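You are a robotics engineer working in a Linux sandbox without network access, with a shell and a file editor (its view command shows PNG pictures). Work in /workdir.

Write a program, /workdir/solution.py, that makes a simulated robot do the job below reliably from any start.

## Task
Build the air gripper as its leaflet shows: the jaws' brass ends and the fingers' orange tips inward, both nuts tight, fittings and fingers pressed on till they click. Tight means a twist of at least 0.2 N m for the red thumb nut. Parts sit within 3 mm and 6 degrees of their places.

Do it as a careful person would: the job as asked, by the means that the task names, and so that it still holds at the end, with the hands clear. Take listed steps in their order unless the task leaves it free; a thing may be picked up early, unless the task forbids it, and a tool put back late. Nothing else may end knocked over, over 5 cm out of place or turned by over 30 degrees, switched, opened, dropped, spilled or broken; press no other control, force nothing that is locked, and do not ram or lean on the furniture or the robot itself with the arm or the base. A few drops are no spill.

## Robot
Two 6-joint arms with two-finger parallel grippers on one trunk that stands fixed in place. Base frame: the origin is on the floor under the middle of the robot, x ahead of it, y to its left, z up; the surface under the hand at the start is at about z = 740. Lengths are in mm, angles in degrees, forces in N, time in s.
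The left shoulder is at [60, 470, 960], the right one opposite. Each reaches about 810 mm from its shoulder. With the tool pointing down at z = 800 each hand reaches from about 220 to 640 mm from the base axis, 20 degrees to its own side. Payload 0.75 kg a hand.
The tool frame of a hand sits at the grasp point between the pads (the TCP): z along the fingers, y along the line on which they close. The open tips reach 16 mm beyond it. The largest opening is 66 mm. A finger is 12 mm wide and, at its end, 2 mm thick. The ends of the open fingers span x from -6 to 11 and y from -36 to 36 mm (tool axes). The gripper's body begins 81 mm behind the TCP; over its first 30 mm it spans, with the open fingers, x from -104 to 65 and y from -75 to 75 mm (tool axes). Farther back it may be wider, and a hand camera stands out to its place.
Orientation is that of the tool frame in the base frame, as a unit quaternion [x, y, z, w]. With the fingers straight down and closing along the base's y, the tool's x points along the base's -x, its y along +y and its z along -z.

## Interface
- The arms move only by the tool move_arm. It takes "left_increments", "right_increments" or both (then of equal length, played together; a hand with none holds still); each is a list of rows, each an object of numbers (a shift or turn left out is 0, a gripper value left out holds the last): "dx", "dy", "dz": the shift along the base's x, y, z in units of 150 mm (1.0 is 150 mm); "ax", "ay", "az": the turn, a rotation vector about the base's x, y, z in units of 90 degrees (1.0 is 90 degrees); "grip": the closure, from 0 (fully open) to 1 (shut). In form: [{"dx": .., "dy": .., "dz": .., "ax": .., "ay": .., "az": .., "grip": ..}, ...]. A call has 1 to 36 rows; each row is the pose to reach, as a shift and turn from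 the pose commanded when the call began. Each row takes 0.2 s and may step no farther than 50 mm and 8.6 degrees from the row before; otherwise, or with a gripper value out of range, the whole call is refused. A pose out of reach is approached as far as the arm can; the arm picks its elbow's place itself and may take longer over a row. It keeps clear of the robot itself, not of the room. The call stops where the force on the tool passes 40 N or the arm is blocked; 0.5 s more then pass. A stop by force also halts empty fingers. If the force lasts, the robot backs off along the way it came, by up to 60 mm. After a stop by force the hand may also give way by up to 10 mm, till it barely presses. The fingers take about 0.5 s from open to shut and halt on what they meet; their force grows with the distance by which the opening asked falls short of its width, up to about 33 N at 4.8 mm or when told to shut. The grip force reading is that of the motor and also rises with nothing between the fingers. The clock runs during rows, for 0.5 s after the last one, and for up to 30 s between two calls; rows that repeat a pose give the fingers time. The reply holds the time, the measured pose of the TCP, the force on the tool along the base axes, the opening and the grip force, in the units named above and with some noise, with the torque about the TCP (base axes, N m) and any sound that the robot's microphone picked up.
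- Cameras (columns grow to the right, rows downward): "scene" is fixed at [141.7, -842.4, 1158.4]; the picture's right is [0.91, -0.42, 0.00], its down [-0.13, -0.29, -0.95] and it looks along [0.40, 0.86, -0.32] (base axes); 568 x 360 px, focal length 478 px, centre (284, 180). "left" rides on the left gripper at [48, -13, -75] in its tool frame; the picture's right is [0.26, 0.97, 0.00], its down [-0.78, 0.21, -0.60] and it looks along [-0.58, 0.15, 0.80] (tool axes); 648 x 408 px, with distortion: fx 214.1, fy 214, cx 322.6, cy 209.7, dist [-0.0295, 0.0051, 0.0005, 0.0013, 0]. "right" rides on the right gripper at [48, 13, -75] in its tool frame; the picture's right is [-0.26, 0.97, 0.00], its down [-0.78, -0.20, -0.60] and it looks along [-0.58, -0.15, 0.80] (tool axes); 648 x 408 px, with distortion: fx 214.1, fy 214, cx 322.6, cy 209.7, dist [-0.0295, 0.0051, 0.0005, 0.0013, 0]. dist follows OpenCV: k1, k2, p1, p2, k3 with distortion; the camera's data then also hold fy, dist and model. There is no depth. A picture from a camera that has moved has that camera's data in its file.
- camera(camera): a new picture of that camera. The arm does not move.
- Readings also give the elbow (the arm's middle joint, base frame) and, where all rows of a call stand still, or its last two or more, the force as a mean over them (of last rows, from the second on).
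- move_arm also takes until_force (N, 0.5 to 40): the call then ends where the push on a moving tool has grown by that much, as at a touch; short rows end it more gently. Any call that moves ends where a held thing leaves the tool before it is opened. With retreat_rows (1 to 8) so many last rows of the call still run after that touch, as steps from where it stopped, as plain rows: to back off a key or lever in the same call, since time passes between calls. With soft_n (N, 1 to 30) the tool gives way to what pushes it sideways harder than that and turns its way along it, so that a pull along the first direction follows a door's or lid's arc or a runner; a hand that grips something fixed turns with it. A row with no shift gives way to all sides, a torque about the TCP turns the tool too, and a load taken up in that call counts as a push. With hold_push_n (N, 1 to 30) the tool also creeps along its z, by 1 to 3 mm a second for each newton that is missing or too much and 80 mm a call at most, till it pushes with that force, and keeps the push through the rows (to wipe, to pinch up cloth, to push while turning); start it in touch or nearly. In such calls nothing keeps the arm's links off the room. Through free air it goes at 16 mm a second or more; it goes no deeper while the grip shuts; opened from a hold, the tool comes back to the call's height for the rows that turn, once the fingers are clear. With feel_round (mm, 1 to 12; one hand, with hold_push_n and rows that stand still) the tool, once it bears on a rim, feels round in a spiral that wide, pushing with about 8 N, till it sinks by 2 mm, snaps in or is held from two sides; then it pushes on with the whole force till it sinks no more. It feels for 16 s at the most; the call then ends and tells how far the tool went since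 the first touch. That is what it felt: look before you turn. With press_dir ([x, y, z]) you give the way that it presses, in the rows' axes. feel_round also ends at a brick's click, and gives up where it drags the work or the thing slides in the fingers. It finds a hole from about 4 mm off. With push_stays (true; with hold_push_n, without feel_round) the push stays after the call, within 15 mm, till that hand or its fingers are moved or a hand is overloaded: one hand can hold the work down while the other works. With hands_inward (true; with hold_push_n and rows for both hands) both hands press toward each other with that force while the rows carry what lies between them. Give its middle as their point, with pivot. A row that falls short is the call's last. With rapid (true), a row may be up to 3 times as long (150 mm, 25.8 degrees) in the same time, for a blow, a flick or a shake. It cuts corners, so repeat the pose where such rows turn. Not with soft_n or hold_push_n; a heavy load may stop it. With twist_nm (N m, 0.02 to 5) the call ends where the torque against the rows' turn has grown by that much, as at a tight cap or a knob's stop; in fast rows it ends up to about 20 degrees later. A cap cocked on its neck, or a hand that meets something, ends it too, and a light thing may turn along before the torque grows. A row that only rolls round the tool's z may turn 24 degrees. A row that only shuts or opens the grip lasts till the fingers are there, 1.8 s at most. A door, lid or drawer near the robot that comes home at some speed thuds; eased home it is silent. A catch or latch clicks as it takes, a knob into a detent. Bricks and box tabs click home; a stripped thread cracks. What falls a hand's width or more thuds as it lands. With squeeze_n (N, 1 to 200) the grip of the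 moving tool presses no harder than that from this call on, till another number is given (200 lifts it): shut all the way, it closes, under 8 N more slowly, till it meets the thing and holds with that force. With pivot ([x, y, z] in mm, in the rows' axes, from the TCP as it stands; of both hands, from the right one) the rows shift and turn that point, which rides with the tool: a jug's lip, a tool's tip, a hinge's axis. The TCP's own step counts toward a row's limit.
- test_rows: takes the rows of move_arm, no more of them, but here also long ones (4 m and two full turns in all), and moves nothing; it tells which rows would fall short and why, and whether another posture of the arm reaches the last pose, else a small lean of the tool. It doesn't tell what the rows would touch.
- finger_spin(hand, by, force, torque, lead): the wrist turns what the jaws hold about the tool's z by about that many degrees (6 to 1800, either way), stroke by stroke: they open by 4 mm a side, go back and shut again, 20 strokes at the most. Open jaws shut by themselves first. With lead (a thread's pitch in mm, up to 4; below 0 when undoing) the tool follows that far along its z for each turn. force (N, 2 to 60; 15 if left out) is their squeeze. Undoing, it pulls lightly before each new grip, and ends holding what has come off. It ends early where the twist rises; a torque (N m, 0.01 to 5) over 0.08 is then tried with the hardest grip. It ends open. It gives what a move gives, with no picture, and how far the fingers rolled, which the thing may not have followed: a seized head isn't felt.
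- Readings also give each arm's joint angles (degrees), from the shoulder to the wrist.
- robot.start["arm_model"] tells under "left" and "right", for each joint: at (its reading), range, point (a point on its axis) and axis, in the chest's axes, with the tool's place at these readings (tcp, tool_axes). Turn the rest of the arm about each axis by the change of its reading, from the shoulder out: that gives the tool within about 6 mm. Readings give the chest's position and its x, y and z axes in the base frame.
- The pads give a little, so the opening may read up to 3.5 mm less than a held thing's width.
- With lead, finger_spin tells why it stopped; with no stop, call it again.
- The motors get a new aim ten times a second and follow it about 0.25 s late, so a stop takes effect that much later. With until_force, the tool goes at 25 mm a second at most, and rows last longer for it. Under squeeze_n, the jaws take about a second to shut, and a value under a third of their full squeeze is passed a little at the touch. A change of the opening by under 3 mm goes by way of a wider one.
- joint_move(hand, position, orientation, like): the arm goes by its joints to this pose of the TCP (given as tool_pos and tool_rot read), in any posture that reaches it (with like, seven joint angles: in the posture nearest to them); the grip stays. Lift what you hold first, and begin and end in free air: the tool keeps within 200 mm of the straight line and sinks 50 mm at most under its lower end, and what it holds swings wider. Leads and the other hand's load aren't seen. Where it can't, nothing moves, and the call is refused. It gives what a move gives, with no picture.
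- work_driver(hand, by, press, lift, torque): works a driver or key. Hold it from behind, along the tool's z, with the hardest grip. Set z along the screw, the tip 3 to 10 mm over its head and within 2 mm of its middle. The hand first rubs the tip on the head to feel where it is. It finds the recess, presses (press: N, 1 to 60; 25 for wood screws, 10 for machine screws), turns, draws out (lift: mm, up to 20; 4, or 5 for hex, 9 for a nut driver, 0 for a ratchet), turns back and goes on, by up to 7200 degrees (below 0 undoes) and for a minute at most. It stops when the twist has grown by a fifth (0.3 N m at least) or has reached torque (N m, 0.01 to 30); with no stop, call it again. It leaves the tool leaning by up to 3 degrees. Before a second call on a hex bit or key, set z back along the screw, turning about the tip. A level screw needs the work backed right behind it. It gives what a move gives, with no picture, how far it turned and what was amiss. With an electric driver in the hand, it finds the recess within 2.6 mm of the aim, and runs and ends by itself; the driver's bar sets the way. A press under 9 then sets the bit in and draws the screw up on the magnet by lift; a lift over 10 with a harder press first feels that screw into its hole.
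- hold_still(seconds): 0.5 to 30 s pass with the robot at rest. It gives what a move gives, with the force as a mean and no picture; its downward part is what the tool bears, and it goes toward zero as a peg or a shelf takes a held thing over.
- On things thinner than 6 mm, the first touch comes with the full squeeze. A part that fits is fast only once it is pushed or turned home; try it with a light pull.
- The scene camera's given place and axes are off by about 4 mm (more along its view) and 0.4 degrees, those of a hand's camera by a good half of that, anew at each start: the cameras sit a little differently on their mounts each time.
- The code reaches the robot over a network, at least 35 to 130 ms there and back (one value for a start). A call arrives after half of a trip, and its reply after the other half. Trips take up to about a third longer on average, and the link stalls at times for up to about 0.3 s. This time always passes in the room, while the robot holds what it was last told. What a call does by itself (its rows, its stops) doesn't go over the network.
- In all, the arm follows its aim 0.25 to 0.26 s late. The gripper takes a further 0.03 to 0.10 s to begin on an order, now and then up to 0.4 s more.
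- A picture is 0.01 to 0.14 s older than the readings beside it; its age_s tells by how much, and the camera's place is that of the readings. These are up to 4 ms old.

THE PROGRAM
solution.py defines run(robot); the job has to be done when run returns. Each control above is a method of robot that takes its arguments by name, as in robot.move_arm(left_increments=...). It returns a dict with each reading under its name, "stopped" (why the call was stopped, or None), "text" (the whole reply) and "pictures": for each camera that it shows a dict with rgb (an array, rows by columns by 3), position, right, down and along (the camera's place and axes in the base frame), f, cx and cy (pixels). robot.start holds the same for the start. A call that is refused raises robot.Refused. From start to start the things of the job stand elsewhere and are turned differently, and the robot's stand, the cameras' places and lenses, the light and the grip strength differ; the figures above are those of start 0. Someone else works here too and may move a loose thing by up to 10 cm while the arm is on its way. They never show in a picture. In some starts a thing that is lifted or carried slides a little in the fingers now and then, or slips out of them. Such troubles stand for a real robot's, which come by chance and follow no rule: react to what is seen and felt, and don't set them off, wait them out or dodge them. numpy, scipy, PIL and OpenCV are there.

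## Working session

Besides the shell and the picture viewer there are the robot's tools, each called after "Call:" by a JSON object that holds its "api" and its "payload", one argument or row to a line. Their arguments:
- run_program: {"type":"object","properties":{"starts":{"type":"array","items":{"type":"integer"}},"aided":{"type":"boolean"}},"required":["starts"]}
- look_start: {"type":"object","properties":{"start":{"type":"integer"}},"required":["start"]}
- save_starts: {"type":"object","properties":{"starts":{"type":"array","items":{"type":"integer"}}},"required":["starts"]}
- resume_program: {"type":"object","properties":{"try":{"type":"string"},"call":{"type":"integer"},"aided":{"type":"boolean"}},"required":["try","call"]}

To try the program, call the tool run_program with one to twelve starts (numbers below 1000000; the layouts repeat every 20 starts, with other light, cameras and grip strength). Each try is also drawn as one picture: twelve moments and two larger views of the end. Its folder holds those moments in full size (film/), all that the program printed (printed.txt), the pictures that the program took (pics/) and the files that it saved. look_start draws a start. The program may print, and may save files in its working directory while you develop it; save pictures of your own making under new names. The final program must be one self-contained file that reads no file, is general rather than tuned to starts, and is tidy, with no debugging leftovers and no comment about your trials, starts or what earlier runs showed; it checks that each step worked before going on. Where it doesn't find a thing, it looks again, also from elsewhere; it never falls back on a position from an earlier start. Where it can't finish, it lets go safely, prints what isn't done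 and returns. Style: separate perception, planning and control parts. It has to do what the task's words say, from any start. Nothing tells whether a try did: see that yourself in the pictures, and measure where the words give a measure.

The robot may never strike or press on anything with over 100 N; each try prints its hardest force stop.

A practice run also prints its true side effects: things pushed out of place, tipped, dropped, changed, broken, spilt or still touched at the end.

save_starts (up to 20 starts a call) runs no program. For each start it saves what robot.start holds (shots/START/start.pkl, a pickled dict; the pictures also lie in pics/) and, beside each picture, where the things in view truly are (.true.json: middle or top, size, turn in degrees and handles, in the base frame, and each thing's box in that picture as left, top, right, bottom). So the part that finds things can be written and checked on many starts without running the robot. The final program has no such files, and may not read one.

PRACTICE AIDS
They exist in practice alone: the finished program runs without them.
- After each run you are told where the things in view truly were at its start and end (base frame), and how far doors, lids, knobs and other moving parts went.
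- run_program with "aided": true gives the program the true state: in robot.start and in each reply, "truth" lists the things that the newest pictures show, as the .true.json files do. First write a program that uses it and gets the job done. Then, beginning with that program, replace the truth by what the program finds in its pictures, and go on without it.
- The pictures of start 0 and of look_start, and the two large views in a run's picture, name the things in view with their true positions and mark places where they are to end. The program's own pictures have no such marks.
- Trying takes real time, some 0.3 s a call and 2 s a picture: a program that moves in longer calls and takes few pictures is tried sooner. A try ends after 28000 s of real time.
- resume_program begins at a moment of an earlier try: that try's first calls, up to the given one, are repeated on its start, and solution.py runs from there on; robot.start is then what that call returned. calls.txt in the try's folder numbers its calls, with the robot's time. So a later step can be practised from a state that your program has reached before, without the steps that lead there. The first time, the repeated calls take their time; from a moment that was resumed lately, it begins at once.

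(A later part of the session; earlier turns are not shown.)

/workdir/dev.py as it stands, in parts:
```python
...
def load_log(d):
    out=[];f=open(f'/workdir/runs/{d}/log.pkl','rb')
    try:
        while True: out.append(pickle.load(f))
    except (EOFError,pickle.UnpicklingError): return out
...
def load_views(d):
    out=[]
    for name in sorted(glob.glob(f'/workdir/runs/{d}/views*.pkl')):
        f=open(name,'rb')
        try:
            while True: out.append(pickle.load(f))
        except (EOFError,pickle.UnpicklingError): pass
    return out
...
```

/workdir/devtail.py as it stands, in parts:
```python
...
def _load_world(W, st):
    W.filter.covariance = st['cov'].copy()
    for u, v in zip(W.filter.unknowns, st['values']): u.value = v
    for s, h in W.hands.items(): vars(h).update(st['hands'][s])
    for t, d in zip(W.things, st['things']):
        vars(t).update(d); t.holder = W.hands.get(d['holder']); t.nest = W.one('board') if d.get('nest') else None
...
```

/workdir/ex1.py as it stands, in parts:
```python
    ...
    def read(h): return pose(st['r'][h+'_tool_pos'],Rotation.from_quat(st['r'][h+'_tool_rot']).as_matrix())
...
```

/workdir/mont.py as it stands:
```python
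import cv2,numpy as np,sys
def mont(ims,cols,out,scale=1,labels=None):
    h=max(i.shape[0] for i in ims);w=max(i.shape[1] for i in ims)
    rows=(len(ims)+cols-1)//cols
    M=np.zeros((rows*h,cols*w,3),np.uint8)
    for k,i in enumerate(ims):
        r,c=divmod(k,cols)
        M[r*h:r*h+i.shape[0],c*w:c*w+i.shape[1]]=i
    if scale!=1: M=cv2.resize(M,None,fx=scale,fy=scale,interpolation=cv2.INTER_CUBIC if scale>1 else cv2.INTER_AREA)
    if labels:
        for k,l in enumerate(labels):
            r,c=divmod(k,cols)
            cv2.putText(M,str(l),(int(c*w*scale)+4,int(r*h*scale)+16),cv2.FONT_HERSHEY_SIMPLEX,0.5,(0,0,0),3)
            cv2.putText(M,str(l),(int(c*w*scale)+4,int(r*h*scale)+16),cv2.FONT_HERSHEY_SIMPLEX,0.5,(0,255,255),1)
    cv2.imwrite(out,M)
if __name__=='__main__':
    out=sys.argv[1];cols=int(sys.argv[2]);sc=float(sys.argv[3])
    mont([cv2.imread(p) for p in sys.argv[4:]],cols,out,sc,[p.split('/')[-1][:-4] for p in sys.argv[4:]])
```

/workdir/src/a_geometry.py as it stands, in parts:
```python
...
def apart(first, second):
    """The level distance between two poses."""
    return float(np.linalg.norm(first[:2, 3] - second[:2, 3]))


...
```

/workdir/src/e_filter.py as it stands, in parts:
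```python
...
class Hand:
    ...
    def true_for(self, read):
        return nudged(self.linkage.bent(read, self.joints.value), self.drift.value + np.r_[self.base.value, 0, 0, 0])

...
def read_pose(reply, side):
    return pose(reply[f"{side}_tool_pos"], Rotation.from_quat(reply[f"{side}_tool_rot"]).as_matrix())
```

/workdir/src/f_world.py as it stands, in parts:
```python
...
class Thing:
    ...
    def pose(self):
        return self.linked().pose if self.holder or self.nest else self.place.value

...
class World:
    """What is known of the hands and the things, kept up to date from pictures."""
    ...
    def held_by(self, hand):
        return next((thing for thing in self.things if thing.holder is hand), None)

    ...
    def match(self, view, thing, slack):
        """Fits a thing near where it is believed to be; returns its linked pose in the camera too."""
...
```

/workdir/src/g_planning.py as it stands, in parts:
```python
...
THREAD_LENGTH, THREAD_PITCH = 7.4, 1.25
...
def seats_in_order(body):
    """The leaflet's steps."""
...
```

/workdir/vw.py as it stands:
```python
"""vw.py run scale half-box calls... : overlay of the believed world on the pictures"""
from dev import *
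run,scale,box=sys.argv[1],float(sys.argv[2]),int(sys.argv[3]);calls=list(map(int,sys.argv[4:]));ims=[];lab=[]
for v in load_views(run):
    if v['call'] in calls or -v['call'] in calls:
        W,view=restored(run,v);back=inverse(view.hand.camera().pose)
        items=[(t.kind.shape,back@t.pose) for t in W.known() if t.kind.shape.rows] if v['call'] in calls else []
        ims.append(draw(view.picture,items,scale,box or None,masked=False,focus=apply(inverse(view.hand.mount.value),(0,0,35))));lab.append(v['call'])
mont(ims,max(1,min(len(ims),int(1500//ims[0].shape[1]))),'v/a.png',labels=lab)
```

```bash
cd /workdir && python3 vw.py 037_start499 2.2 110 426 433 435 472 476 496; cat > t55.py <<'E'
from dev import *
L=load_log(sys.argv[1])
for e in L[1:]:
    if int(sys.argv[2])<=e[3]<=int(sys.argv[3]):
        r=e[2]; inc=e[1].get('right_increments')
        print(e[3],r['time'],r['right_tool_pos'],r['right_ft_force'],r['right_torque'],r['right_grip_width'],r['right_grasp_force'],len(inc),{k:round(v*(150 if k[0]=='d' else 90 if k[0]=='a' else 1),2) for k,v in inc[-1].items()},r['stopped'],r.get('heard'))
E
python3 t55.py 037_start499 425 436; for r in runs/029_* runs/033_* runs/034_* runs/037_*; do awk '/PLAN/{p=$0} /lined up/{l=$0} /sunk to/{s=$0} /rise nut/{q=$5} /SEATED nut/{split(p,a," "); sub(/.*up /,"",l); sub(/.*sunk/,"",s); print a[7], l, s, q, $NF}' $r/notes.txt | sed "s/^/${r: -3} /"; done
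```

```text
425 726.6 [521.8, -70.2, 866.7] [2.5, 1.4, 3.8] [-0.1, 0.23, -0.02] 24.3 26.2 4 {'dx': -2.5, 'dy': 0.35, 'dz': -9.01, 'ax': -0.56, 'ay': 0.04, 'az': 0.46, 'grip': 1.0} None None
427 728.0 [521.2, -70.9, 861.1] [-3.4, -3.8, 2.6] [-0.11, 0.2, -0.01] 24.3 26.1 2 {'dx': 2.29, 'dy': -1.42, 'dz': -3.28, 'ax': 0.05, 'ay': -0.12, 'az': -0.69, 'grip': 1.0} None None
428 728.8 [522.3, -71.4, 861.1] [1.3, 0.8, -4.6] [-0.15, 0.1, 0.03] 24.3 26.2 1 {'dx': 4.23, 'dy': 3.1, 'dz': 22.23, 'ax': 1.98, 'ay': -1.74, 'az': -0.09, 'grip': 1.0} None None
429 730.0 [526.6, -69.0, 858.5] [2.2, 1.3, 3.4] [-0.14, 0.24, 0.0] 24.3 26.0 3 {'dx': -2.69, 'dy': -0.37, 'dz': -27.58, 'ax': -1.4, 'ay': 0.78, 'az': 0.53, 'grip': 1.0} None None
430 731.8 [526.8, -66.8, 860.7] [-10.8, -12.5, 1.0] [0.19, -0.1, 0.08] 24.3 25.6 6 {'dx': 2.09, 'dy': 3.49, 'dz': 5.47, 'ax': 0.29, 'ay': -2.72, 'az': -48.63, 'grip': 1.0} None None
431 733.0 [527.3, -65.5, 860.5] [3.6, 3.6, 2.8] [-0.17, 0.2, -0.09] 33.1 0.1 1 {'dx': 0.0, 'dy': 0.0, 'dz': 0.0, 'ax': 0.0, 'ay': 0.0, 'az': 0.0, 'grip': 0.5} None None
432 734.4 [526.2, -64.6, 879.6] [-0.1, 1.2, -5.6] [0.12, -0.17, 0.06] 33.1 0.0 4 {'dx': 0.95, 'dy': 2.96, 'dz': 41.08, 'ax': 1.69, 'ay': -1.04, 'az': 0.09, 'grip': 0.5} None None
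434 735.9 [525.8, -65.0, 893.7] [0.3, 0.8, -5.4] [0.13, -0.19, 0.05] 33.1 0.1 3 {'dx': 0.09, 'dy': -1.15, 'dz': 14.96, 'ax': 0.09, 'ay': -0.07, 'az': -0.0, 'grip': 0.5} None None
436 737.5 [525.7, -65.0, 907.3] [0.8, 0.8, -5.5] [0.11, -0.19, 0.09] 33.1 0.0 3 {'dx': -0.2, 'dy': -0.96, 'dz': 14.89, 'ax': -0.0, 'ay': -0.12, 'az': 0.01, 'grip': 0.5} None None
421 8 [-0.1  0.5 -1.2 -0.1  0.   0. ]  to -3.4 [-0.5 -0.3 -4.1 -0.2  0.1 -0.1] [ 0.4 -0.3 11.3] 0.62 0.5
421 20 [ 0.6  0.8  2.5  0.2 -0.4  0. ]  to -3.4 [-0.7 -0.4 -4.2  0.4  0.2 -0.3] [1.3 1.4 6.1] 0.57 -0.3
423 12 [-0.1 -0.5 -0.4 -0.   0.2  0.1]  to -3.4 [-0.7 -0.3 -3.8 -0.2  0.1  0.1] [1.9 1.4 5.3] 0.58 0.2
423 20 [-0.7 -0.8 -2.2 -0.3  0.3  0. ]  to -3.4 [-0.5 -0.2 -4.  -0.4  0.5 -0. ] [-6.8 -5.2  6.3] 0.53 -0.2
426 12 [ 0.7  0.5  1.   0.3  0.3 -0.4]  to -3.4 [ 0.5  0.2 -4.4 -0.   0.   0. ] [-2.7 -0.7  9.1] 0.55 0.1
426 24 [ 0.7 -0.1  1.1 -0.2 -0.1  0.3]  to -3.4 [-0.6  0.  -3.5 -0.2  0.3  0. ] [-2.8 -2.8  5.8] 0.55 -0.2
428 4 [ 0.9 -0.6 -0.  -0.2 -0.  -0.2]  to -3.4 [ 0.2 -0.  -4.6 -0.   0.  -0.2] [-1.8 -0.3 11.7] 0.52 -0.1
428 16 [ 0.6  1.2  0.8  0.4 -0.3 -0. ]  to -3.4 [-0.9 -0.8 -4.2 -0.2  0.1 -0.3] [ 2.5  2.  11.1] 0.53 -0.4
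429 24 [ 0.6 -0.7  1.3 -0.  -0.3 -0.4]  to -3.4 [-0.9 -0.4 -3.9 -0.2  0.1  0.4] [-1.8 -0.7 11.1] 0.58 0.4
429 12 [0.1 1.4 0.6 0.1 0.1 0.2]  to -3.4 [ 0.   0.1 -4.3 -0.2  0.3 -0. ] [ 0.3  1.4 10.7] 0.58 0.5
430 0 [ 0.1  0.2  1.8  0.5  0.2 -0.2]  to -3.4 [-0.2 -0.2 -4.2 -0.2 -0.1 -0.1] [1.9 2.2 9.1] 0.59 0.1
430 12 [-0.2  0.6  0.3  0.1  0.  -0.2]  to -3.4 [-0.4  0.1 -3.4 -0.4  0.5  0.3] [ 6.3  4.8 11.7] 0.55 -0.5
431 0 [ 0.6  0.3  1.5  0.2 -0.   0.1]  to -3.4 [-0.1 -0.2 -3.9  0.1  0.3  0.2] [-7.4 -5.5  5.1] 0.58 0.8
431 16 [ 1.   0.8  3.1  0.1 -0.3  0. ]  to -3.4 [-0.3 -0.1 -4.  -0.2  0.3  0. ] [-1. -1.  7.] 0.59 0.1
432 20 [ 0.7 -0.3  1.7  0.1 -0.3 -0.1]  to -3.4 [-0.9 -0.1 -3.8 -0.1  0.3 -0.1] [-2.  -0.4 13. ] 0.58 0.3
432 28 [-0.2  0.9  0.6  0.4  0.  -0.1]  to -3.4 [-0.6 -0.1 -4.4 -0.4  0.2  0. ] [-0.9 -0.9 10.9] 0.57 -0.1
434 16 [-0.1  1.5  1.9  0.2 -0.3  0. ]  to -3.4 [-0.5 -0.5 -5.5  0.1  0.2  0. ] [-1.4 -2.4 13.3] 0.59 0.5
434 16 [ 0.6 -0.7 -1.3  0.2  0.  -0.2]  to -3.4 [ 0.1  0.1 -4.4 -0.3  0.4  0.4] [ 1.6  1.5 11.7] 0.6 -0.1
437 16 [-0.2 -0.9 -0.7 -0.1  0.  -0.3]  to -3.4 [-0.8 -0.  -3.7 -0.1  0.5  0.4] [-1.4 -0.7  5.9] 0.53 -0.3
437 28 [ 1.3 -0.2 -0.3  0.2 -0.2  0.2]  to -3.4 [-1.  -0.  -3.5 -0.1  0.1 -0. ] [-0.7 -1.8 12.4] 0.52 -0.3
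438 0 [ 1.3 -0.1 -0.   0.3 -0.2 -0.1]  to -3.4 [-0.1  0.4 -4.6 -0.1  0.3  0.2] [-5.2 -3.4  8. ] 0.57 -0.1
438 16 [ 1.2 -0.7  1.5 -0.2 -0.   0.1]  to -3.4 [-0.5 -0.  -4.6 -0.3  0.3  0.2] [ 4.5  4.5 12.6] 0.49 -0.3
439 20 [ 1.1  0.9  2.1 -0.1 -0.5 -0.1]  to -3.4 [-0.7 -0.4 -4.2  0.2  0.3 -0.2] [-2.6 -0.7 12.9] 0.54 0.0
439 20 [-1.2  0.2  1.5 -0.2  0.2 -0.1]  to -3.4 [-1.5  1.5 -4.1 -0.   0.4  0.3] [-0.1 -0.6  5.2] 0.49 -0.7
441 12 [ 0.   0.5 -0.6  0.  -0.2 -0. ]  to -3.4 [-0.3 -0.6 -3.4 -0.2  0.3 -0.2] [-2.8 -1.1  8.2] 0.56 0.3
441 16 [ 0.9  0.4 -0.2 -0.1 -0.1 -0.1]  to -3.4 [-0.  -0.4 -3.7 -0.2  0.1  0.6] [-6.9 -6.7  5. ] 0.56 -0.2
443 12 [-0.5  0.6  0.4 -0.2 -0.  -0.1]  to -3.4 [-0.3 -0.  -3.9 -0.1  0.1 -0. ] [0.9 1.4 8.7] 0.54 0.0
443 20 [ 0.1  0.5  0.7  0.1 -0.1 -0.2]  to -3.4 [-0.7 -0.5 -3.9 -0.2  0.3  0.2] [ 0.6 -0.4  7. ] 0.55 -0.2
444 0 [-0.4  1.1 -1.2 -0.2  0.2  0.1]  to -3.4 [ 0.4  0.6 -4.8  0.1  0.4  0. ] [ 6.   3.2 11.9] 0.61 0.6
444 16 [ 0.7 -0.1 -1.1  0.2  0.1 -0.2]  to -3.4 [-0.4  0.4 -4.1 -0.4  0.2 -0.1] [-4.8 -4.   6.8] 0.56 -0.2
447 16 [ 0.1  0.9  1.1  0.5 -0.1  0. ]  to -3.4 [-1.  -0.4 -3.  -0.1  0.1 -0.1] [ 0.7  1.1 11.9] 0.59 0.4
447 28 [ 0.8 -0.6  1.4  0.2 -0.1 -0.4]  to -3.4 [-0.8 -0.2 -3.6 -0.4  0.2 -0. ] [1.9 1.1 6.4] 0.57 0.1
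448 4 [-0.5 -1.1 -0.8 -0.1 -0.2  0.1]  to -3.4 [-0.1  0.5 -4.8 -0.3  0.5  0.1] [ 1.1  1.3 11.7] 0.63 0.9
448 16 [ 1.  -0.   1.5  0.  -0.4 -0.1]  to -3.4 [-0.9 -0.5 -4.1 -0.2  0.1 -0.1] [-1.5 -0.8  5.9] 0.6 -0.1
449 24 [ 0.   0.7 -0.7 -0.   0.   0.2]  to -3.4 [-0.5  0.1 -4.  -0.2  0.3 -0.3] [-1.2 -0.3  6.4] 0.59 0.6
449 12 [ 1.1 -0.   1.7 -0.  -0.2 -0.1]  to -3.4 [-0.3  0.1 -3.7 -0.   0.2 -0.2] [-13.1 -11.3   5.2] 0.62 0.4
450 0 [ 0.5  0.6  1.7  0.2 -0.3 -0.1]  to -3.4 [-0.2 -0.1 -4.2 -0.1  0.1  0. ] [-3.5 -1.9  7.2] 0.6 0.7
450 16 [ 0.3 -0.1 -1.1 -0.2  0.1 -0. ]  to -3.4 [-0.1  0.2 -4.1 -0.2  0.3 -0.2] [ 3.2  2.7 13.3] 0.62 0.1
453 4 [-0.4 -1.  -0.1 -0.   0.3 -0.1]  to -3.4 [-0.6 -0.1 -3.9 -0.1  0.4  0. ] [ 6.6  5.1 12.7] 0.61 0.8
453 16 [-0.5  1.3 -0.3  0.2  0.1  0.1]  to -3.4 [-0.2  0.1 -3.9 -0.5  0.2  0.1] [-12.  -11.5   5.3] 0.6 0.3
455 12 [ 0.7 -0.6 -0.2  0.  -0.1 -0.2]  to -3.4 [-0.9 -0.2 -3.7  0.   0.1  0.1] [ 2.2  1.8 10.6] 0.61 0.7
455 20 [-0.2  0.   3.2  0.2 -0.4  0. ]  to -3.4 [-0.4 -0.3 -5.5 -0.3  0.3  0.3] [ 1.5  0.8 12.7] 0.6 0.0
456 24 [ 0.5 -1.3  0.4 -0.2 -0.1  0.5]  to -3.4 [-1.  -0.6 -3.7 -0.   0.5 -0.4] [-0.2  1.2 12. ] 0.53 0.3
456 12 [ 0.2  1.2 -0.2  0.1 -0.4  0.3]  to -3.4 [-0.7 -0.4 -2.3 -0.4  0.5 -0.3] [ 0.2 -0.1  4.2] 0.51 -0.3
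458 0 [-0.6 -0.9 -1.4 -0.1  0.2 -0.3]  to -3.4 [-0.1  0.2 -3.4  0.1  0.3 -0. ] [0.3 0.8 6.8] 0.57 0.5
458 16 [ 0.4  0.2  1.1  0.1 -0.2  0.1]  to -3.4 [-0.6 -0.2 -3.3  0.1  0.5 -0.1] [5.7 4.4 9.9] 0.55 -0.2
459 20 [-0.  -0.2 -0.7 -0.   0.2  0. ]  to -3.4 [-0.5  0.2 -4.  -0.2  0.  -0. ] [-1.8 -1.2 11.3] 0.58 0.6
459 20 [ 0.6  0.2  1.2  0.2 -0.1 -0.1]  to -3.4 [-0.5 -0.1 -4.2 -0.  -0.1  0. ] [-3.1 -2.5  7.1] 0.56 -0.2
461 12 [-1.   0.1 -1.   0.1  0.2  0.3]  to -3.4 [-0.5  0.  -3.9 -0.2  0.2 -0.3] [2.1 1.1 9.1] 0.54 0.1
461 20 [ 0.2  1.4 -0.   0.5 -0.1 -0. ]  to -3.4 [-0.3  0.1 -3.8 -0.2  0.1  0. ] [-7.  -5.3  5.5] 0.53 -0.4
463 12 [ 1.1  0.5  3.2  0.   0.1 -0.5]  to -3.4 [-0.7 -0.1 -4.4 -0.   0.5  0.2] [-8.9 -6.4  4. ] 0.55 -0.0
463 20 [ 0.9  0.2  2.3  0.1 -0.3 -0.1]  to -3.4 [-0.4  0.1 -4.  -0.   0.1 -0.1] [-2.4 -2.5  6.6] 0.54 -0.4
466 8 [ 0.5 -0.4  0.1 -0.   0.   0. ]  to -3.4 [-0.3 -0.2 -3.7 -0.3  0.4  0.1] [-0.3  0.3  6.8] 0.56 0.3
466 24 [ 0.8  0.1  1.3  0.1 -0.1 -0.3]  to -3.4 [-0.7 -0.6 -3.6 -0.2  0.2  0.2] [0.4 1.  6. ] 0.56 -0.4
467 16 [-0.7  0.4 -1.  -0.1  0.2 -0.4]  to -3.4 [-0.5  0.  -4.  -0.   0.3  0.5] [-6.7 -3.4  7.5] 0.58 0.1
467 28 [ 1.1 -0.2  1.3  0.2 -0.1 -0.2]  to -3.4 [-0.8 -0.1 -4.1 -0.4  0.1 -0. ] [-0.9 -0.7  9.7] 0.53 -0.2
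468 4 [1.2 0.3 0.5 0.2 0.  0.4]  to -3.4 [ 0.1 -0.  -4.1 -0.  -0.  -0.2] [-1.4 -0.3  9.4] 0.6 0.8
468 16 [ 0.4 -0.8 -1.   0.1 -0.1 -0.2]  to -3.4 [-0.4 -0.  -4.1 -0.1 -0.   0.1] [-2.9 -2.   6.8] 0.58 -0.0
469 24 [ 0.7  0.7  0.8 -0.1  0.2  0.3]  to -3.4 [-0.3  0.2 -3.9 -0.   0.1  0.1] [-6.7 -4.8  6.7] 0.57 0.1
469 28 [-0.  -0.4 -0.  -0.1 -0.2 -0.5]  to -3.4 [-0.8 -0.5 -3.8 -0.1  0.3  0.3] [-0.2 -0.9  8.3] 0.54 -0.3
471 0 [ 0.3  0.2 -0.5 -0.3  0.4 -0. ]  to -3.4 [-0.1  0.3 -4.5 -0.1  0.3 -0. ] [-4.6 -3.1  7.7] 0.59 0.4
471 16 [ 0.9 -0.5 -0.4  0.2 -0.2 -0. ]  to -3.4 [-0.   0.2 -4.5 -0.1  0.5 -0.1] [ 4.6  4.5 13.4] 0.55 0.0
474 16 [ 0.2  0.6 -0.1  0.1  0.1  0. ]  to -3.4 [-0.2 -0.6 -4.6 -0.1  0.4 -0.1] [-2.1 -0.8 10.3] 0.6 0.4
474 16 [-0.1  0.5 -0.8  0.  -0.  -0. ]  to -3.4 [-0.3 -0.3 -3.7 -0.1  0.3 -0. ] [2.9 2.4 8.9] 0.6 -0.1
476 24 [ 0.7  0.8  0.  -0.  -0.   0.1]  to -3.4 [-0.7  0.1 -4.4 -0.2  0.1 -0.1] [-2.2 -0.5 10.9] 0.54 0.5
476 28 [-0.3  0.1 -0.3  0.3 -0.  -0. ]  to -3.4 [-1.4 -0.3 -4.  -0.3  0.3 -0.1] [1.5 1.1 7.5] 0.55 -0.2
477 16 [-1.  -1.2 -1.2 -0.2  0.3  0. ]  to -3.4 [-0.9 -0.7 -4.7 -0.4  0.2  0.1] [-2.4 -2.   8. ] 0.59 0.4
477 28 [ 1.   0.7 -0.7  0.3  0.2 -0.5]  to -3.4 [-1.5 -0.9 -3.7 -0.5  0.4  0.2] [-6.3 -6.1  8. ] 0.58 0.2
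478 0 [ 1.1 -0.7 -0.3 -0.1 -0.3  0. ]  to -3.4 [-0.  -0.2 -4.1 -0.2  0.2 -0.1] [ 4.2  3.7 13.7] 0.56 0.2
478 16 [-0.   0.3 -0.2  0.3  0.1 -0.4]  to -3.4 [-0.5 -0.3 -4.5 -0.3  0.5  0. ] [ 2.5  3.2 11.4] 0.53 -0.3
479 20 [ 0.4  0.6 -0.2  0.3 -0.1 -0.2]  to -3.4 [-0.3 -0.  -4.2 -0.3  0.1  0.2] [-1.9 -1.3 10.7] 0.58 0.2
479 20 [ 1.  -0.5  0.9  0.1  0.5 -0.4]  to -3.4 [-0.  -0.  -3.5 -0.5  0.1  0.1] [-10.   -7.4   3.8] 0.59 -0.5
480 16 [ 0.  -1.4  1.3 -0.2  0.2 -0.3]  to -3.4 [-0.7 -0.2 -3.9  0.1  0.3 -0.3] [ 2.5  1.  10.2] 0.58 0.2
480 28 [-0.2  0.7 -0.2 -0.2 -0.  -0.1]  to -3.4 [-0.3 -0.3 -3.6  0.  -0.1 -0.2] [-2.4 -2.7  6.7] 0.54 -0.5
482 4 [0.3 0.9 0.6 0.  0.3 0. ]  to -3.4 [-0.2  0.4 -3.8  0.1  0.3  0. ] [-13.9  -9.8   5.3] 0.58 0.7
482 20 [ 1.3 -0.3  1.4  0.5 -0.2 -0.2]  to -3.4 [-1.1 -0.7 -3.9 -0.3 -0.1  0.4] [0.6 1.8 7.9] 0.57 -0.1
484 0 [-0.7  0.2 -2.6 -0.   0.4 -0.2]  to -3.4 [-0.2  0.1 -5.4 -0.3  0.3  0.2] [-1.6 -1.4 12.8] 0.6 0.6
484 16 [-0.8 -1.1 -1.1 -0.2  0.   0.1]  to -3.4 [-0.5 -0.4 -4.9 -0.2  0.3 -0. ] [5.1 4.2 8.2] 0.56 -0.1
485 0 [ 0.5  0.6 -0.2 -0.2 -0.  -0. ]  to -3.4 [ 0.1  0.  -4.   0.   0.2  0.1] [-1.2 -0.3  7.6] 0.54 0.9
485 12 [-0.9 -0.3 -2.9 -0.   0.6 -0.1]  to -3.4 [-0.5 -0.1 -3.3 -0.2  0.1  0.2] [ 4.8  3.1 10.1] 0.53 -0.2
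486 12 [ 0.6  0.  -0.3  0.2  0.1 -0.2]  to -3.4 [-0.6  0.2 -3.3 -0.2  0.2  0.1] [ 0.8  1.  12.8] 0.54 0.1
486 24 [ 0.2  0.6  1.6  0.3 -0.2  0.2]  to -3.4 [-0.3  0.5 -5.1 -0.  -0.1  0.1] [ 0.3 -0.6 11.8] 0.55 -0.2
490 0 [ 1.3 -0.7  2.1  0.1 -0.4  0.3]  to -3.4 [-0.7  0.1 -3.6 -0.   0.3 -0. ] [ 5.1  3.9 10.9] 0.61 0.9
490 12 [ 1.3  0.4  1.8  0.  -0.  -0.4]  to -3.4 [-0.7  0.4 -4.4 -0.2  0.4 -0. ] [ 3.2  2.5 10.7] 0.57 0.3
491 0 [0.3 0.7 2.2 0.1 0.  0.4]  to -3.4 [ 0.5  0.5 -3.8 -0.1  0.   0.2] [-1.6 -2.1  7.4] 0.53 0.4
491 16 [ 0.3  0.3  4.1  0.4 -0.1 -0.2]  to -3.4 [-0.8 -0.1 -3.5 -0.2  0.3  0.3] [ 6.6  5.7 10.2] 0.54 -0.1
492 16 [ 0.3 -0.1 -0.4  0.1 -0.   0.1]  to -3.4 [-0.1 -0.1 -3.5 -0.2  0.  -0.1] [-0.7 -0.8 12.1] 0.59 0.4
492 12 [ 1.  -1.  -1.1 -0.3  0.1  0.1]  to -3.4 [-0.1  0.6 -3.8  0.   0.4 -0.5] [-11.9 -10.3   6.8] 0.6 0.5
493 4 [-0.5  0.9  2.   0.3 -0.   0.1]  to -3.4 [-0.2  0.1 -3.9 -0.1  0.4  0.1] [ 7.1  4.7 10.6] 0.54 0.4
493 16 [-1.1  0.5  0.6 -0.2 -0.3 -0.1]  to -3.4 [-1.  -0.8 -4.4 -0.3  0.6  0.3] [0.7 0.5 8.8] 0.54 0.1
495 12 [ 0.1  0.4 -0.1 -0.1 -0.  -0.3]  to -3.4 [-0.3 -0.  -3.7  0.3  0.5  0.3] [-4.2 -3.2  7.6] 0.58 0.1
495 20 [ 1.1 -0.4 -0.1 -0.1 -0.1  0. ]  to -3.4 [-0.6 -0.  -5.  -0.1  0.2 -0.2] [-0.3  0.1  9.7] 0.54 -0.3
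498 0 [ 0.6  0.3  1.4  0.3  0.1 -0.3]  to -3.4 [-0.5  0.3 -4.2 -0.   0.1 -0.1] [-7.5 -4.7  4.9] 0.57 0.2
498 16 [ 0.6 -0.7 -0.3 -0.  -0.2 -0. ]  to -3.4 [-0.9  0.  -3.5 -0.4  0.2 -0.5] [-1.1 -1.6  5.5] 0.54 -0.4
499 20 [-0.3  1.3 -0.4 -0.1 -0.2  0.3]  to -3.4 [-0.7 -0.8 -3.6 -0.   0.2  0.2] [1.8 1.  9.3] 0.56 -0.1
499 20 [ 0.7  1.1  1.3  0.2 -0.5  0.1]  to -3.4 [-3.6 -1.1 -4.1 -0.4  0.8 -0.1] [2.2 1.3 3.4] 0.01 0.0
```

View /workdir/v/a.png

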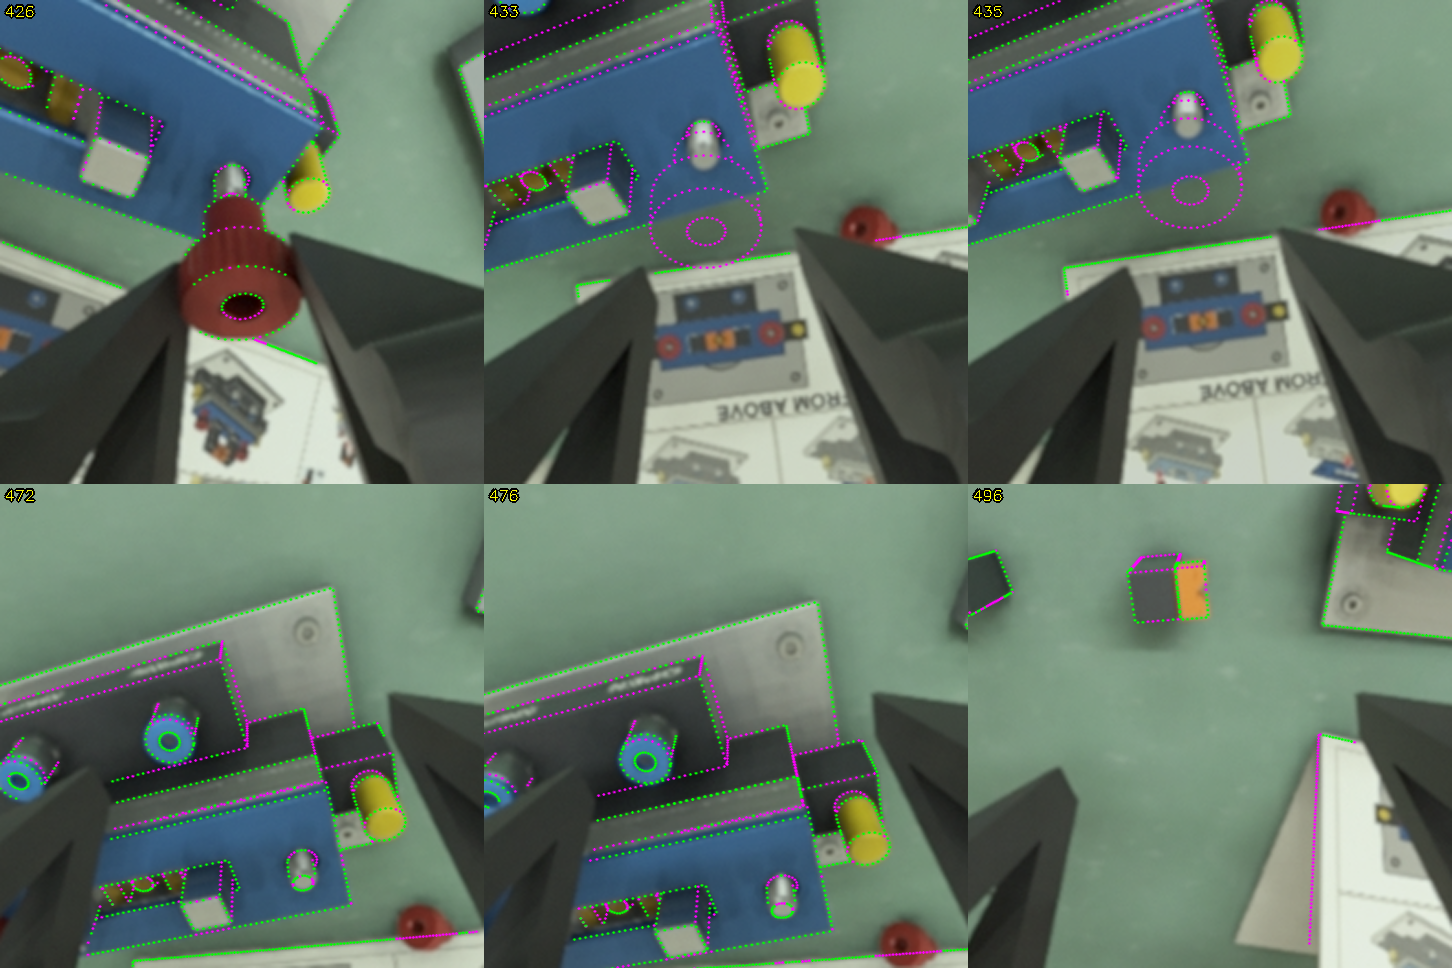

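```bash
cd /workdir && grep -n -A4 "^def apart" src/a_geometry.py; grep -n -A22 "def rise" src/f_world.py; cat > t56.py <<'E'
from dev import *
from dev import _load_world
import re,collections
from multiprocessing import Pool
def one(run):
    run=run[5:]; out=[]
    notes=open(f'runs/{run}/notes.txt').read().split('\n')
    V=load_views(run); L=load_log(run); W=World(L[0][2])
    for j,l in enumerate(notes):
        if 'sunk to -3.4' in l:
            call=int(re.match(r'\[(\d+)',l).group(1))
            _load_world(W,[v for v in V if v['call']<call][-1]['world'])
            h=W.hands['right']; nut=W.held_by(h); row=[int(run[-3:])]
            for c in (call,call+1):
                r=[e for e in L[1:] if e[3]==c][0][2]
                T=h.true_for(read_pose(r,'right'))@nut.place.value
                seat=min([s for s in seats_in_order(W.one('body')) if s.threaded],key=lambda s:apart(s.pose,T))
                d=T[:3,3]-seat.pose[:3,3]
                row+=[np.linalg.norm(d[:2]),d[2]-THREAD_LENGTH]
            out.append(row)
    return out
with Pool(4) as p: R=np.array(sum(p.map(one,sum([sorted(glob.glob(f'runs/{k}_*')) for k in ('029','033','034','037')],[])),[]))
print(np.percentile(R[:-1,1:],[0,50,90,97,100],axis=0)); print(R[-1])
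E
python3 t56.py; grep -h -B14 "SETBACK in deliver the jaw" runs/037_start484/notes.txt runs/037_start486/notes.txt | grep -v "look\|sight" | cut -c1-120 | head -64
```

```text
104:def apart(first, second):
105-    """The level distance between two poses."""
106-    return float(np.linalg.norm(first[:2, 3] - second[:2, 3]))
107-
108-
170:    def rise(self, view, thing):
171-        """How far a thing that is guided sideways stands above its place, or None if it isn't seen."""
172-        _, match = self.match(view, thing, spread_matrix((0.5, 0.5, 4.0, 1.0, 1.0, 0.0)))
173-        note("rise", thing.kind.name, round(match.support, 2), gap(view.hand.camera().pose @ match.pose, thing.pose))  # dev
174-        if match.support < thing.kind.least_support(thing.pose):
175-            return None
176-        return (view.hand.camera().pose @ match.pose)[2, 3] - thing.pose[2, 3]
177-
178-    def observe(self, view, thing, scales=(1.0,)):
179-        """Looks for a thing where it should be and learns from it. Tells whether it was there.
180-
181-        A search at a wider scale counts only if it fits clearly better.
182-        """
183-        options = [(scale, *self.match(view, thing, thing.slack(scale))) for scale in scales]
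184-        scale, seen, match = max(options, key=lambda option: option[2].support - 0.05 * option[0])
185-        if match.support < thing.kind.least_support(thing.pose):
186-            if match.share > 0.6 and match.expected > 25:
187-                thing.misses += 1
188-                view.missed.add(thing)
189-            return False
190-        step = gap(match.pose, seen.pose)
191-        if step @ np.linalg.solve(self.filter.spread(seen) + match.covariance + match.floor, step) > 12:
192-            if thing.kind.fixed:
[[ 0.1 -1.1  0.  -1.2]
 [ 0.7  0.6  0.8  0.4]
 [ 1.1  1.3  1.3  1.3]
 [ 1.5  1.9  1.6  1.6]
 [ 2.2  2.2  2.   2.1]]
[499.    4.3   0.8   4.2   0.6]
[162 230s] in hand [ 0.1 -0.1  0.8 -0.1 -0.6 -0.1]
[164 234s] in hand [-1.2 -0.   0.7  1.3 -6.5  0.7]
[165 236s] lined up [ 0.2  1.   2.   0.2 -0.1  0.1]
[166 236s] in hand [-1.2 -0.1  0.1  2.2 -7.5  0.8]
[167 237s] lined up [ 0.7  0.8 -2.4 -0.   0.3  0.4]
[168 239s] sunk to 7.0 [-2.9  0.3 -3.7 -0.4  0.4  0.3] [-2.9 -0.9  5.2]
[169 243s] STIRRED [-2.8 -0.  -2.3 -0.5  0.5 -0. ] [ 5.6  3.1 -2.5]
[170 244s] sunk to 2.0 [-2.4  0.2 -6.1 -0.6  0.4  0.1] [ 1.9  1.9 11.9]
[171 247s] STIRRED [-2.9 -0.6 -6.  -0.4  0.   0.1] [12.9  8.   4.5]
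[171 247s] SETBACK in deliver the jaw catches on its way in
[173 250s] lined up [-0.1  1.4 -1.4 -0.  -0.1  0. ]
[174 250s] in hand [-1.2 -0.2 -0.1  2.7 -8.   0.9]
[175 251s] lined up [ 1.  -1.1 -2.6 -0.1  0.1 -0.4]
[176 252s] lined up [ 0.1 -1.4 -2.5 -0.3  0.1  0.1]
[177 254s] sunk to 7.0 [-4.3 -1.8 -7.7 -0.8  1.2  0.3] [ 9.6  6.4 12.5]
[178 257s] STIRRED [-5.9  2.  -5.1 -0.4  1.2  0.7] [18.1 11.3  4. ]
[178 257s] SETBACK in deliver the jaw catches on its way in
[180 259s] lined up [ 1.6 -0.9  3.1 -0.  -0.2 -0.1]
[181 259s] in hand [-0.9 -0.4  0.9  2.8 -8.8  0.3]
[182 260s] lined up [ 0.5 -0.6  0.6 -0.1 -0.  -0.3]
[183 262s] sunk to 7.0 [-1.5 -0.1 -6.9 -0.5  0.4  0.2] [ 1.4  0.7 11.1]
[184 266s] STIRRED [-4.4  2.2 -5.8 -0.3  1.   0.6] [3.2 1.3 2.3]
[184 266s] SETBACK in deliver the jaw catches on its way in
--
[224 340s] in hand [ -8.9  -0.6   2.5   0.2 -10.4  -0.2]
[226 345s] in hand [ -8.9  -0.6   2.5   0.2 -10.4  -0.1]
[227 347s] lined up [ 1.6  0.   3.   0.1 -0.5 -0.3]
[228 347s] in hand [ -8.9  -0.6   2.5   0.2 -10.4  -0.2]
[229 348s] lined up [ 0.6 -0.3 -3.7 -0.2 -0.3 -0.2]
[230 349s] sunk to 7.0 [-0.8  1.5  0.7 -0.   0.5  0.4] [8.1 6.3 8.4]
[231 350s] sunk to 2.0 [-1.2  0.3 -4.  -0.3  0.9  0.3] [ 7.7  6.7 13.2]
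[232 354s] STIRRED [-1.2 -0.5 -3.7 -0.1  1.   0. ] [15.8 12.4  3.5]
[234 356s] PRESSED [-1.  -0.7 -3.6 -0.6  1.5 -0.2] [11.1  9.5 12.2]
[234 356s] SETBACK in deliver the jaw catches on its way in
[236 358s] lined up [ 1.1  0.2  0.7  0.2 -0.1  0.1]
[237 358s] in hand [ -8.9  -0.6   2.5   0.2 -10.4  -0.2]
[238 360s] lined up [-0.9 -0.5 -0.4 -0.  -0.1  0.2]
[239 361s] sunk to 7.0 [-1.2  0.8 -1.9  0.1  0.2  0. ] [18.1 14.3 -1.1]
[240 362s] sunk to 2.0 [-1.1  1.  -4.1 -0.1  0.8 -0.2] [10.3  9.3 11.2]
[241 366s] STIRRED [-0.8  0.5 -4.1 -0.1  0.8 -0.2] [-3.1 -2.2 -2.4]
[243 368s] PRESSED [-0.7  1.5 -3.9 -0.2  0.7 -0.2] [11.6  9.6  8.4]
[243 368s] SETBACK in deliver the jaw catches on its way in
[245 370s] lined up [-0.7  1.3  0.7  0.2  0.1 -0.2]
[246 370s] in hand [ -8.9  -0.6   2.5   0.2 -10.4  -0.2]
[247 372s] lined up [ 0.7 -1.1  0.3 -0.1  0.   0.2]
[248 373s] sunk to 7.0 [-0.2  1.5 -0.3 -0.1  0.   0.1] [3.3 2.7 1.9]
[249 374s] sunk to 2.0 [-0.7  1.1 -4.  -0.2  0.4  0. ] [4.1 3.2 8.6]
[250 378s] STIRRED [-0.6  0.4 -4.3 -0.2  0.4 -0. ] [-8.3 -5.8 -2.9]
[252 380s] PRESSED [-0.6  0.5 -3.9 -0.2  0.4 -0. ] [1.1 0.8 5.4]
[252 380s] SETBACK in deliver the jaw catches on its way in
```

```bash
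cd /workdir && cat runs/029_*/notes.txt runs/033_*/notes.txt runs/034_*/notes.txt runs/037_*/notes.txt runs/02[4-7]_*/notes.txt 2>/dev/null | awk '/\] rise /{n[$4]++; if(!($4 in m)||$5<m[$4])m[$4]=$5; if($5<0.36)print} END{for(k in n)print k,n[k],m[k]}'; sed -n '/def lose/,/def find_body/p' src/f_world.py | head -90
```

```text
[603 968s] rise finger 0.34 [ 0.3  0.2  0.1 -0.3 -0.4  0.4]
[219 339s] rise jaw 0.31 [ 0.2  0.4  0.1  0.2  0.3 -0. ]
[248 384s] rise jaw 0.24 [-0.2  0.2 -0.9 -0.2  0.3 -0.1]
[250 386s] rise jaw 0.26 [-0.1  0.  -0.6 -0.2  0.1 -0.1]
[261 402s] rise jaw 0.35 [-0.2 -0.  -1.1 -0.   0.3  0.1]
[226 333s] rise jaw 0.35 [-0.1  0.4 -1.  -0.4  0.1 -0. ]
[276 447s] rise jaw 0.34 [-0.7  0.2 -0.9  0.  -0.1  0.2]
[274 440s] rise jaw 0.32 [ 0.7  1.   1.2 -0.6  0.6 -0.1]
[262 402s] rise jaw 0.3 [ 0.3  1.   1.6 -0.3  0.5  0.1]
[247 384s] rise jaw 0.35 [ 0.8  1.   2.6 -0.6  0.4 -0. ]
[236 351s] rise jaw 0.34 [-0.2  0.3 -1.3 -0.2  0.3 -0. ]
[68 101s] rise sensor 0.29 [ 0.1  0.2 -0.4 -0.1  0.7  0. ]
[235 370s] rise jaw 0.35 [-0.1  0.9  0.5  0.1  0.4 -0. ]
[433 734s] rise nut 0.01 [ 0.2 -0.   6.2  0.   0.1 -0. ]
[435 736s] rise nut 0.01 [-0.1  0.1 -1.8 -0.  -0.1  0. ]
[406 1055s] rise jaw 0.34 [ 0.   0.5  0.3 -0.4  0.2  0. ]
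[395 983s] rise jaw 0.28 [-0.1  0.  -1.  -0.2  0.3  0. ]
[397 985s] rise jaw 0.27 [-0.2 -0.2  1.2 -0.   0.1 -0. ]
[300 624s] rise cover 0.12 [ 0.2 -0.2 -0.8 -1.3  0.1  0.3]
[302 626s] rise cover 0.16 [ 0.1 -1.3  0.6 -1.4 -0.3 -0. ]
[145 226s] rise guide 0.25 [ 0.9 -0.3  8.2 -0.2 -0.7  0.1]
[147 227s] rise guide 0.22 [-0.2  1.  -0.8 -0.2 -0.4  0.2]
finger 104 0.34
guide 57 0.22
nut 202 0.01
fitting 122 0.45
jaw 108 0.24
piston 54 0.5
sensor 120 0.29
cover 60 0.12
    def lose(self, thing, *hints):
        """The thing isn't where it was believed to be. The hints are poses where it may have ended."""
        note("LOST", thing.kind.name, thing.pose[:3, 3])  # dev
        self.filter.assign(thing.place, Linked(thing.pose), np.zeros((6, 6)))
        thing.holder = thing.nest = thing.seat = None
        thing.known = thing.sought = False
        thing.hints = list(hints)

    def doubt(self, thing):
        """What was taken for the thing may be something else, and the thing may be anywhere."""
        thing.shunned += [thing.pose] * thing.known
        thing.met = False
        self.lose(thing)

    def unexplained(self, view, stuff):
        """A mask of the picture without the known things, except for those that something of that stuff may rest on."""
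        mask = np.ones(view.picture.free.shape, np.float32)
        back = inverse(view.hand.camera().pose)
        for thing in self.known(*self.bearers):
            plate, *blocks = (corners for _, corners in thing.kind.shape.solids)
            for corners in blocks + [plate] * (stuff == "grey") if thing.kind.fixed else [thing.kind.corners]:
                points = apply(back @ thing.pose, corners)
                if points[:, 2].min() > 5:
                    hull = cv2.convexHull(np.round(view.picture.project(points)).astype(np.int32))
                    cv2.fillConvexPoly(mask, hull, 0)
                    cv2.polylines(mask, [hull], True, 0, 3)
        return mask

    def level_under(self, point):
        """How high a small thing rests if its middle is there: on the board, the body's plate or the mat."""
        for bearer in self.one("board"), self.one("body"):
            *extent, top = bearer.kind.shape.solids[0][1].max(0)
            if bearer.known and (np.abs(apply(inverse(bearer.pose), point)[:2]) - 4 < extent).all():
                return top
        return 0.0

    def guesses(self, view, kind, thorough):
        """Groups of poses for the patches of the picture that might belong to such a thing.

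        The black body's patch may be cut short by a finger, so the body is also tried slid along it.
        """
        cases = [(kind.rests[0], kind.levels[0], key) for key in kind.keys]
        if thorough:
            levels = kind.levels + (PLATE_TOP, BOARD_TOP) * kind.small
            cases += list(itertools.product(kind.rests, levels, kind.keys[:1]))[1:]
        for rest, level, (stuff, spot, size) in cases:
            spot = apply(rest, spot)
            height = TABLE_Z + level + spot[2]
            top_view = view.from_above(view.picture.stuff(stuff) * self.unexplained(view, stuff), height)
            slides = (0, -10, 10, -20, 20, -30, 30) if kind.fixed else (0,)
            for (x, y, yaw), slide in itertools.product(patches(top_view, size, 5 if kind.small else 3), slides):
                if kind.small:
                    yaws = [0] if kind.round and abs(rest[2, 2]) > 0.9 else range(0, 360, 20)
                else:
                    yaws = [yaw] if 180 in kind.turns and not fallen(rest) else [yaw, yaw + 180]
                places = [upright(x, y, height, yaw) @ pose((0, slide, 0) - spot) @ rest for yaw in yaws]
                if kind.small:
                    places = [place for place in places if self.level_under(apply(place, kind.middle)) == level]
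                if places:
                    yield places

    def nests_for(self, name):
        board = self.one("board")
        return [board.pose @ spun(angle) @ pose(nest)
                for nest in NESTS.get(name, ()) for angle in board.kind.turns if board.known]

    def trial(self, view, kind, places):
        """The best match among some rough poses at one height, as (merit, match, resting pose)."""
        camera = view.hand.camera()
        rough = kind.play(places[0], 2.5 + 0.04 * kind.radius, 6.0 if kind.small else 4.0, camera.pose[:3, :3].T)
        screens = self.screens(camera.pose, kind, places[0])
        starts = []
        for place in places:
            seen = Linked(place).seen_from(camera)
            covariance = self.filter.spread(seen)
            keep_depth = np.outer(*[np.r_[unit(seen.pose[:3, 3]), 0, 0, 0]] * 2)
            keep_depth[3:, 3:] = np.eye(3)
            covariance = rough + keep_depth @ covariance @ keep_depth
            starts.append((*search(view.picture, kind.shape, seen.pose, covariance, screens, 700), covariance, place))
        starts.sort(key=lambda start: -start[0])
        match, rest = max(((Match(view.picture, kind.shape, start, covariance, start, screens), place)
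                           for _, start, covariance, place in starts[:3]), key=lambda option: option[0].support)
        eye, found = camera.pose[:3, 3], camera.pose @ match.pose
        ray = found[:3, 3] - eye
        merit = match.support - 0.002 * abs(found[2, 3] - rest[2, 3]) - kind.handicap(rest)
        found[:3, 3] = eye + ray * (rest[2, 3] - eye[2]) / min(ray[2], -1.0)
        return merit * (match.share > 0.45), match, levelled(found, rest)

    def ranked(self, view, kind, groups):
        """The trials of the groups, the best first. A plate that seems to have fallen is tried upright there too."""
```

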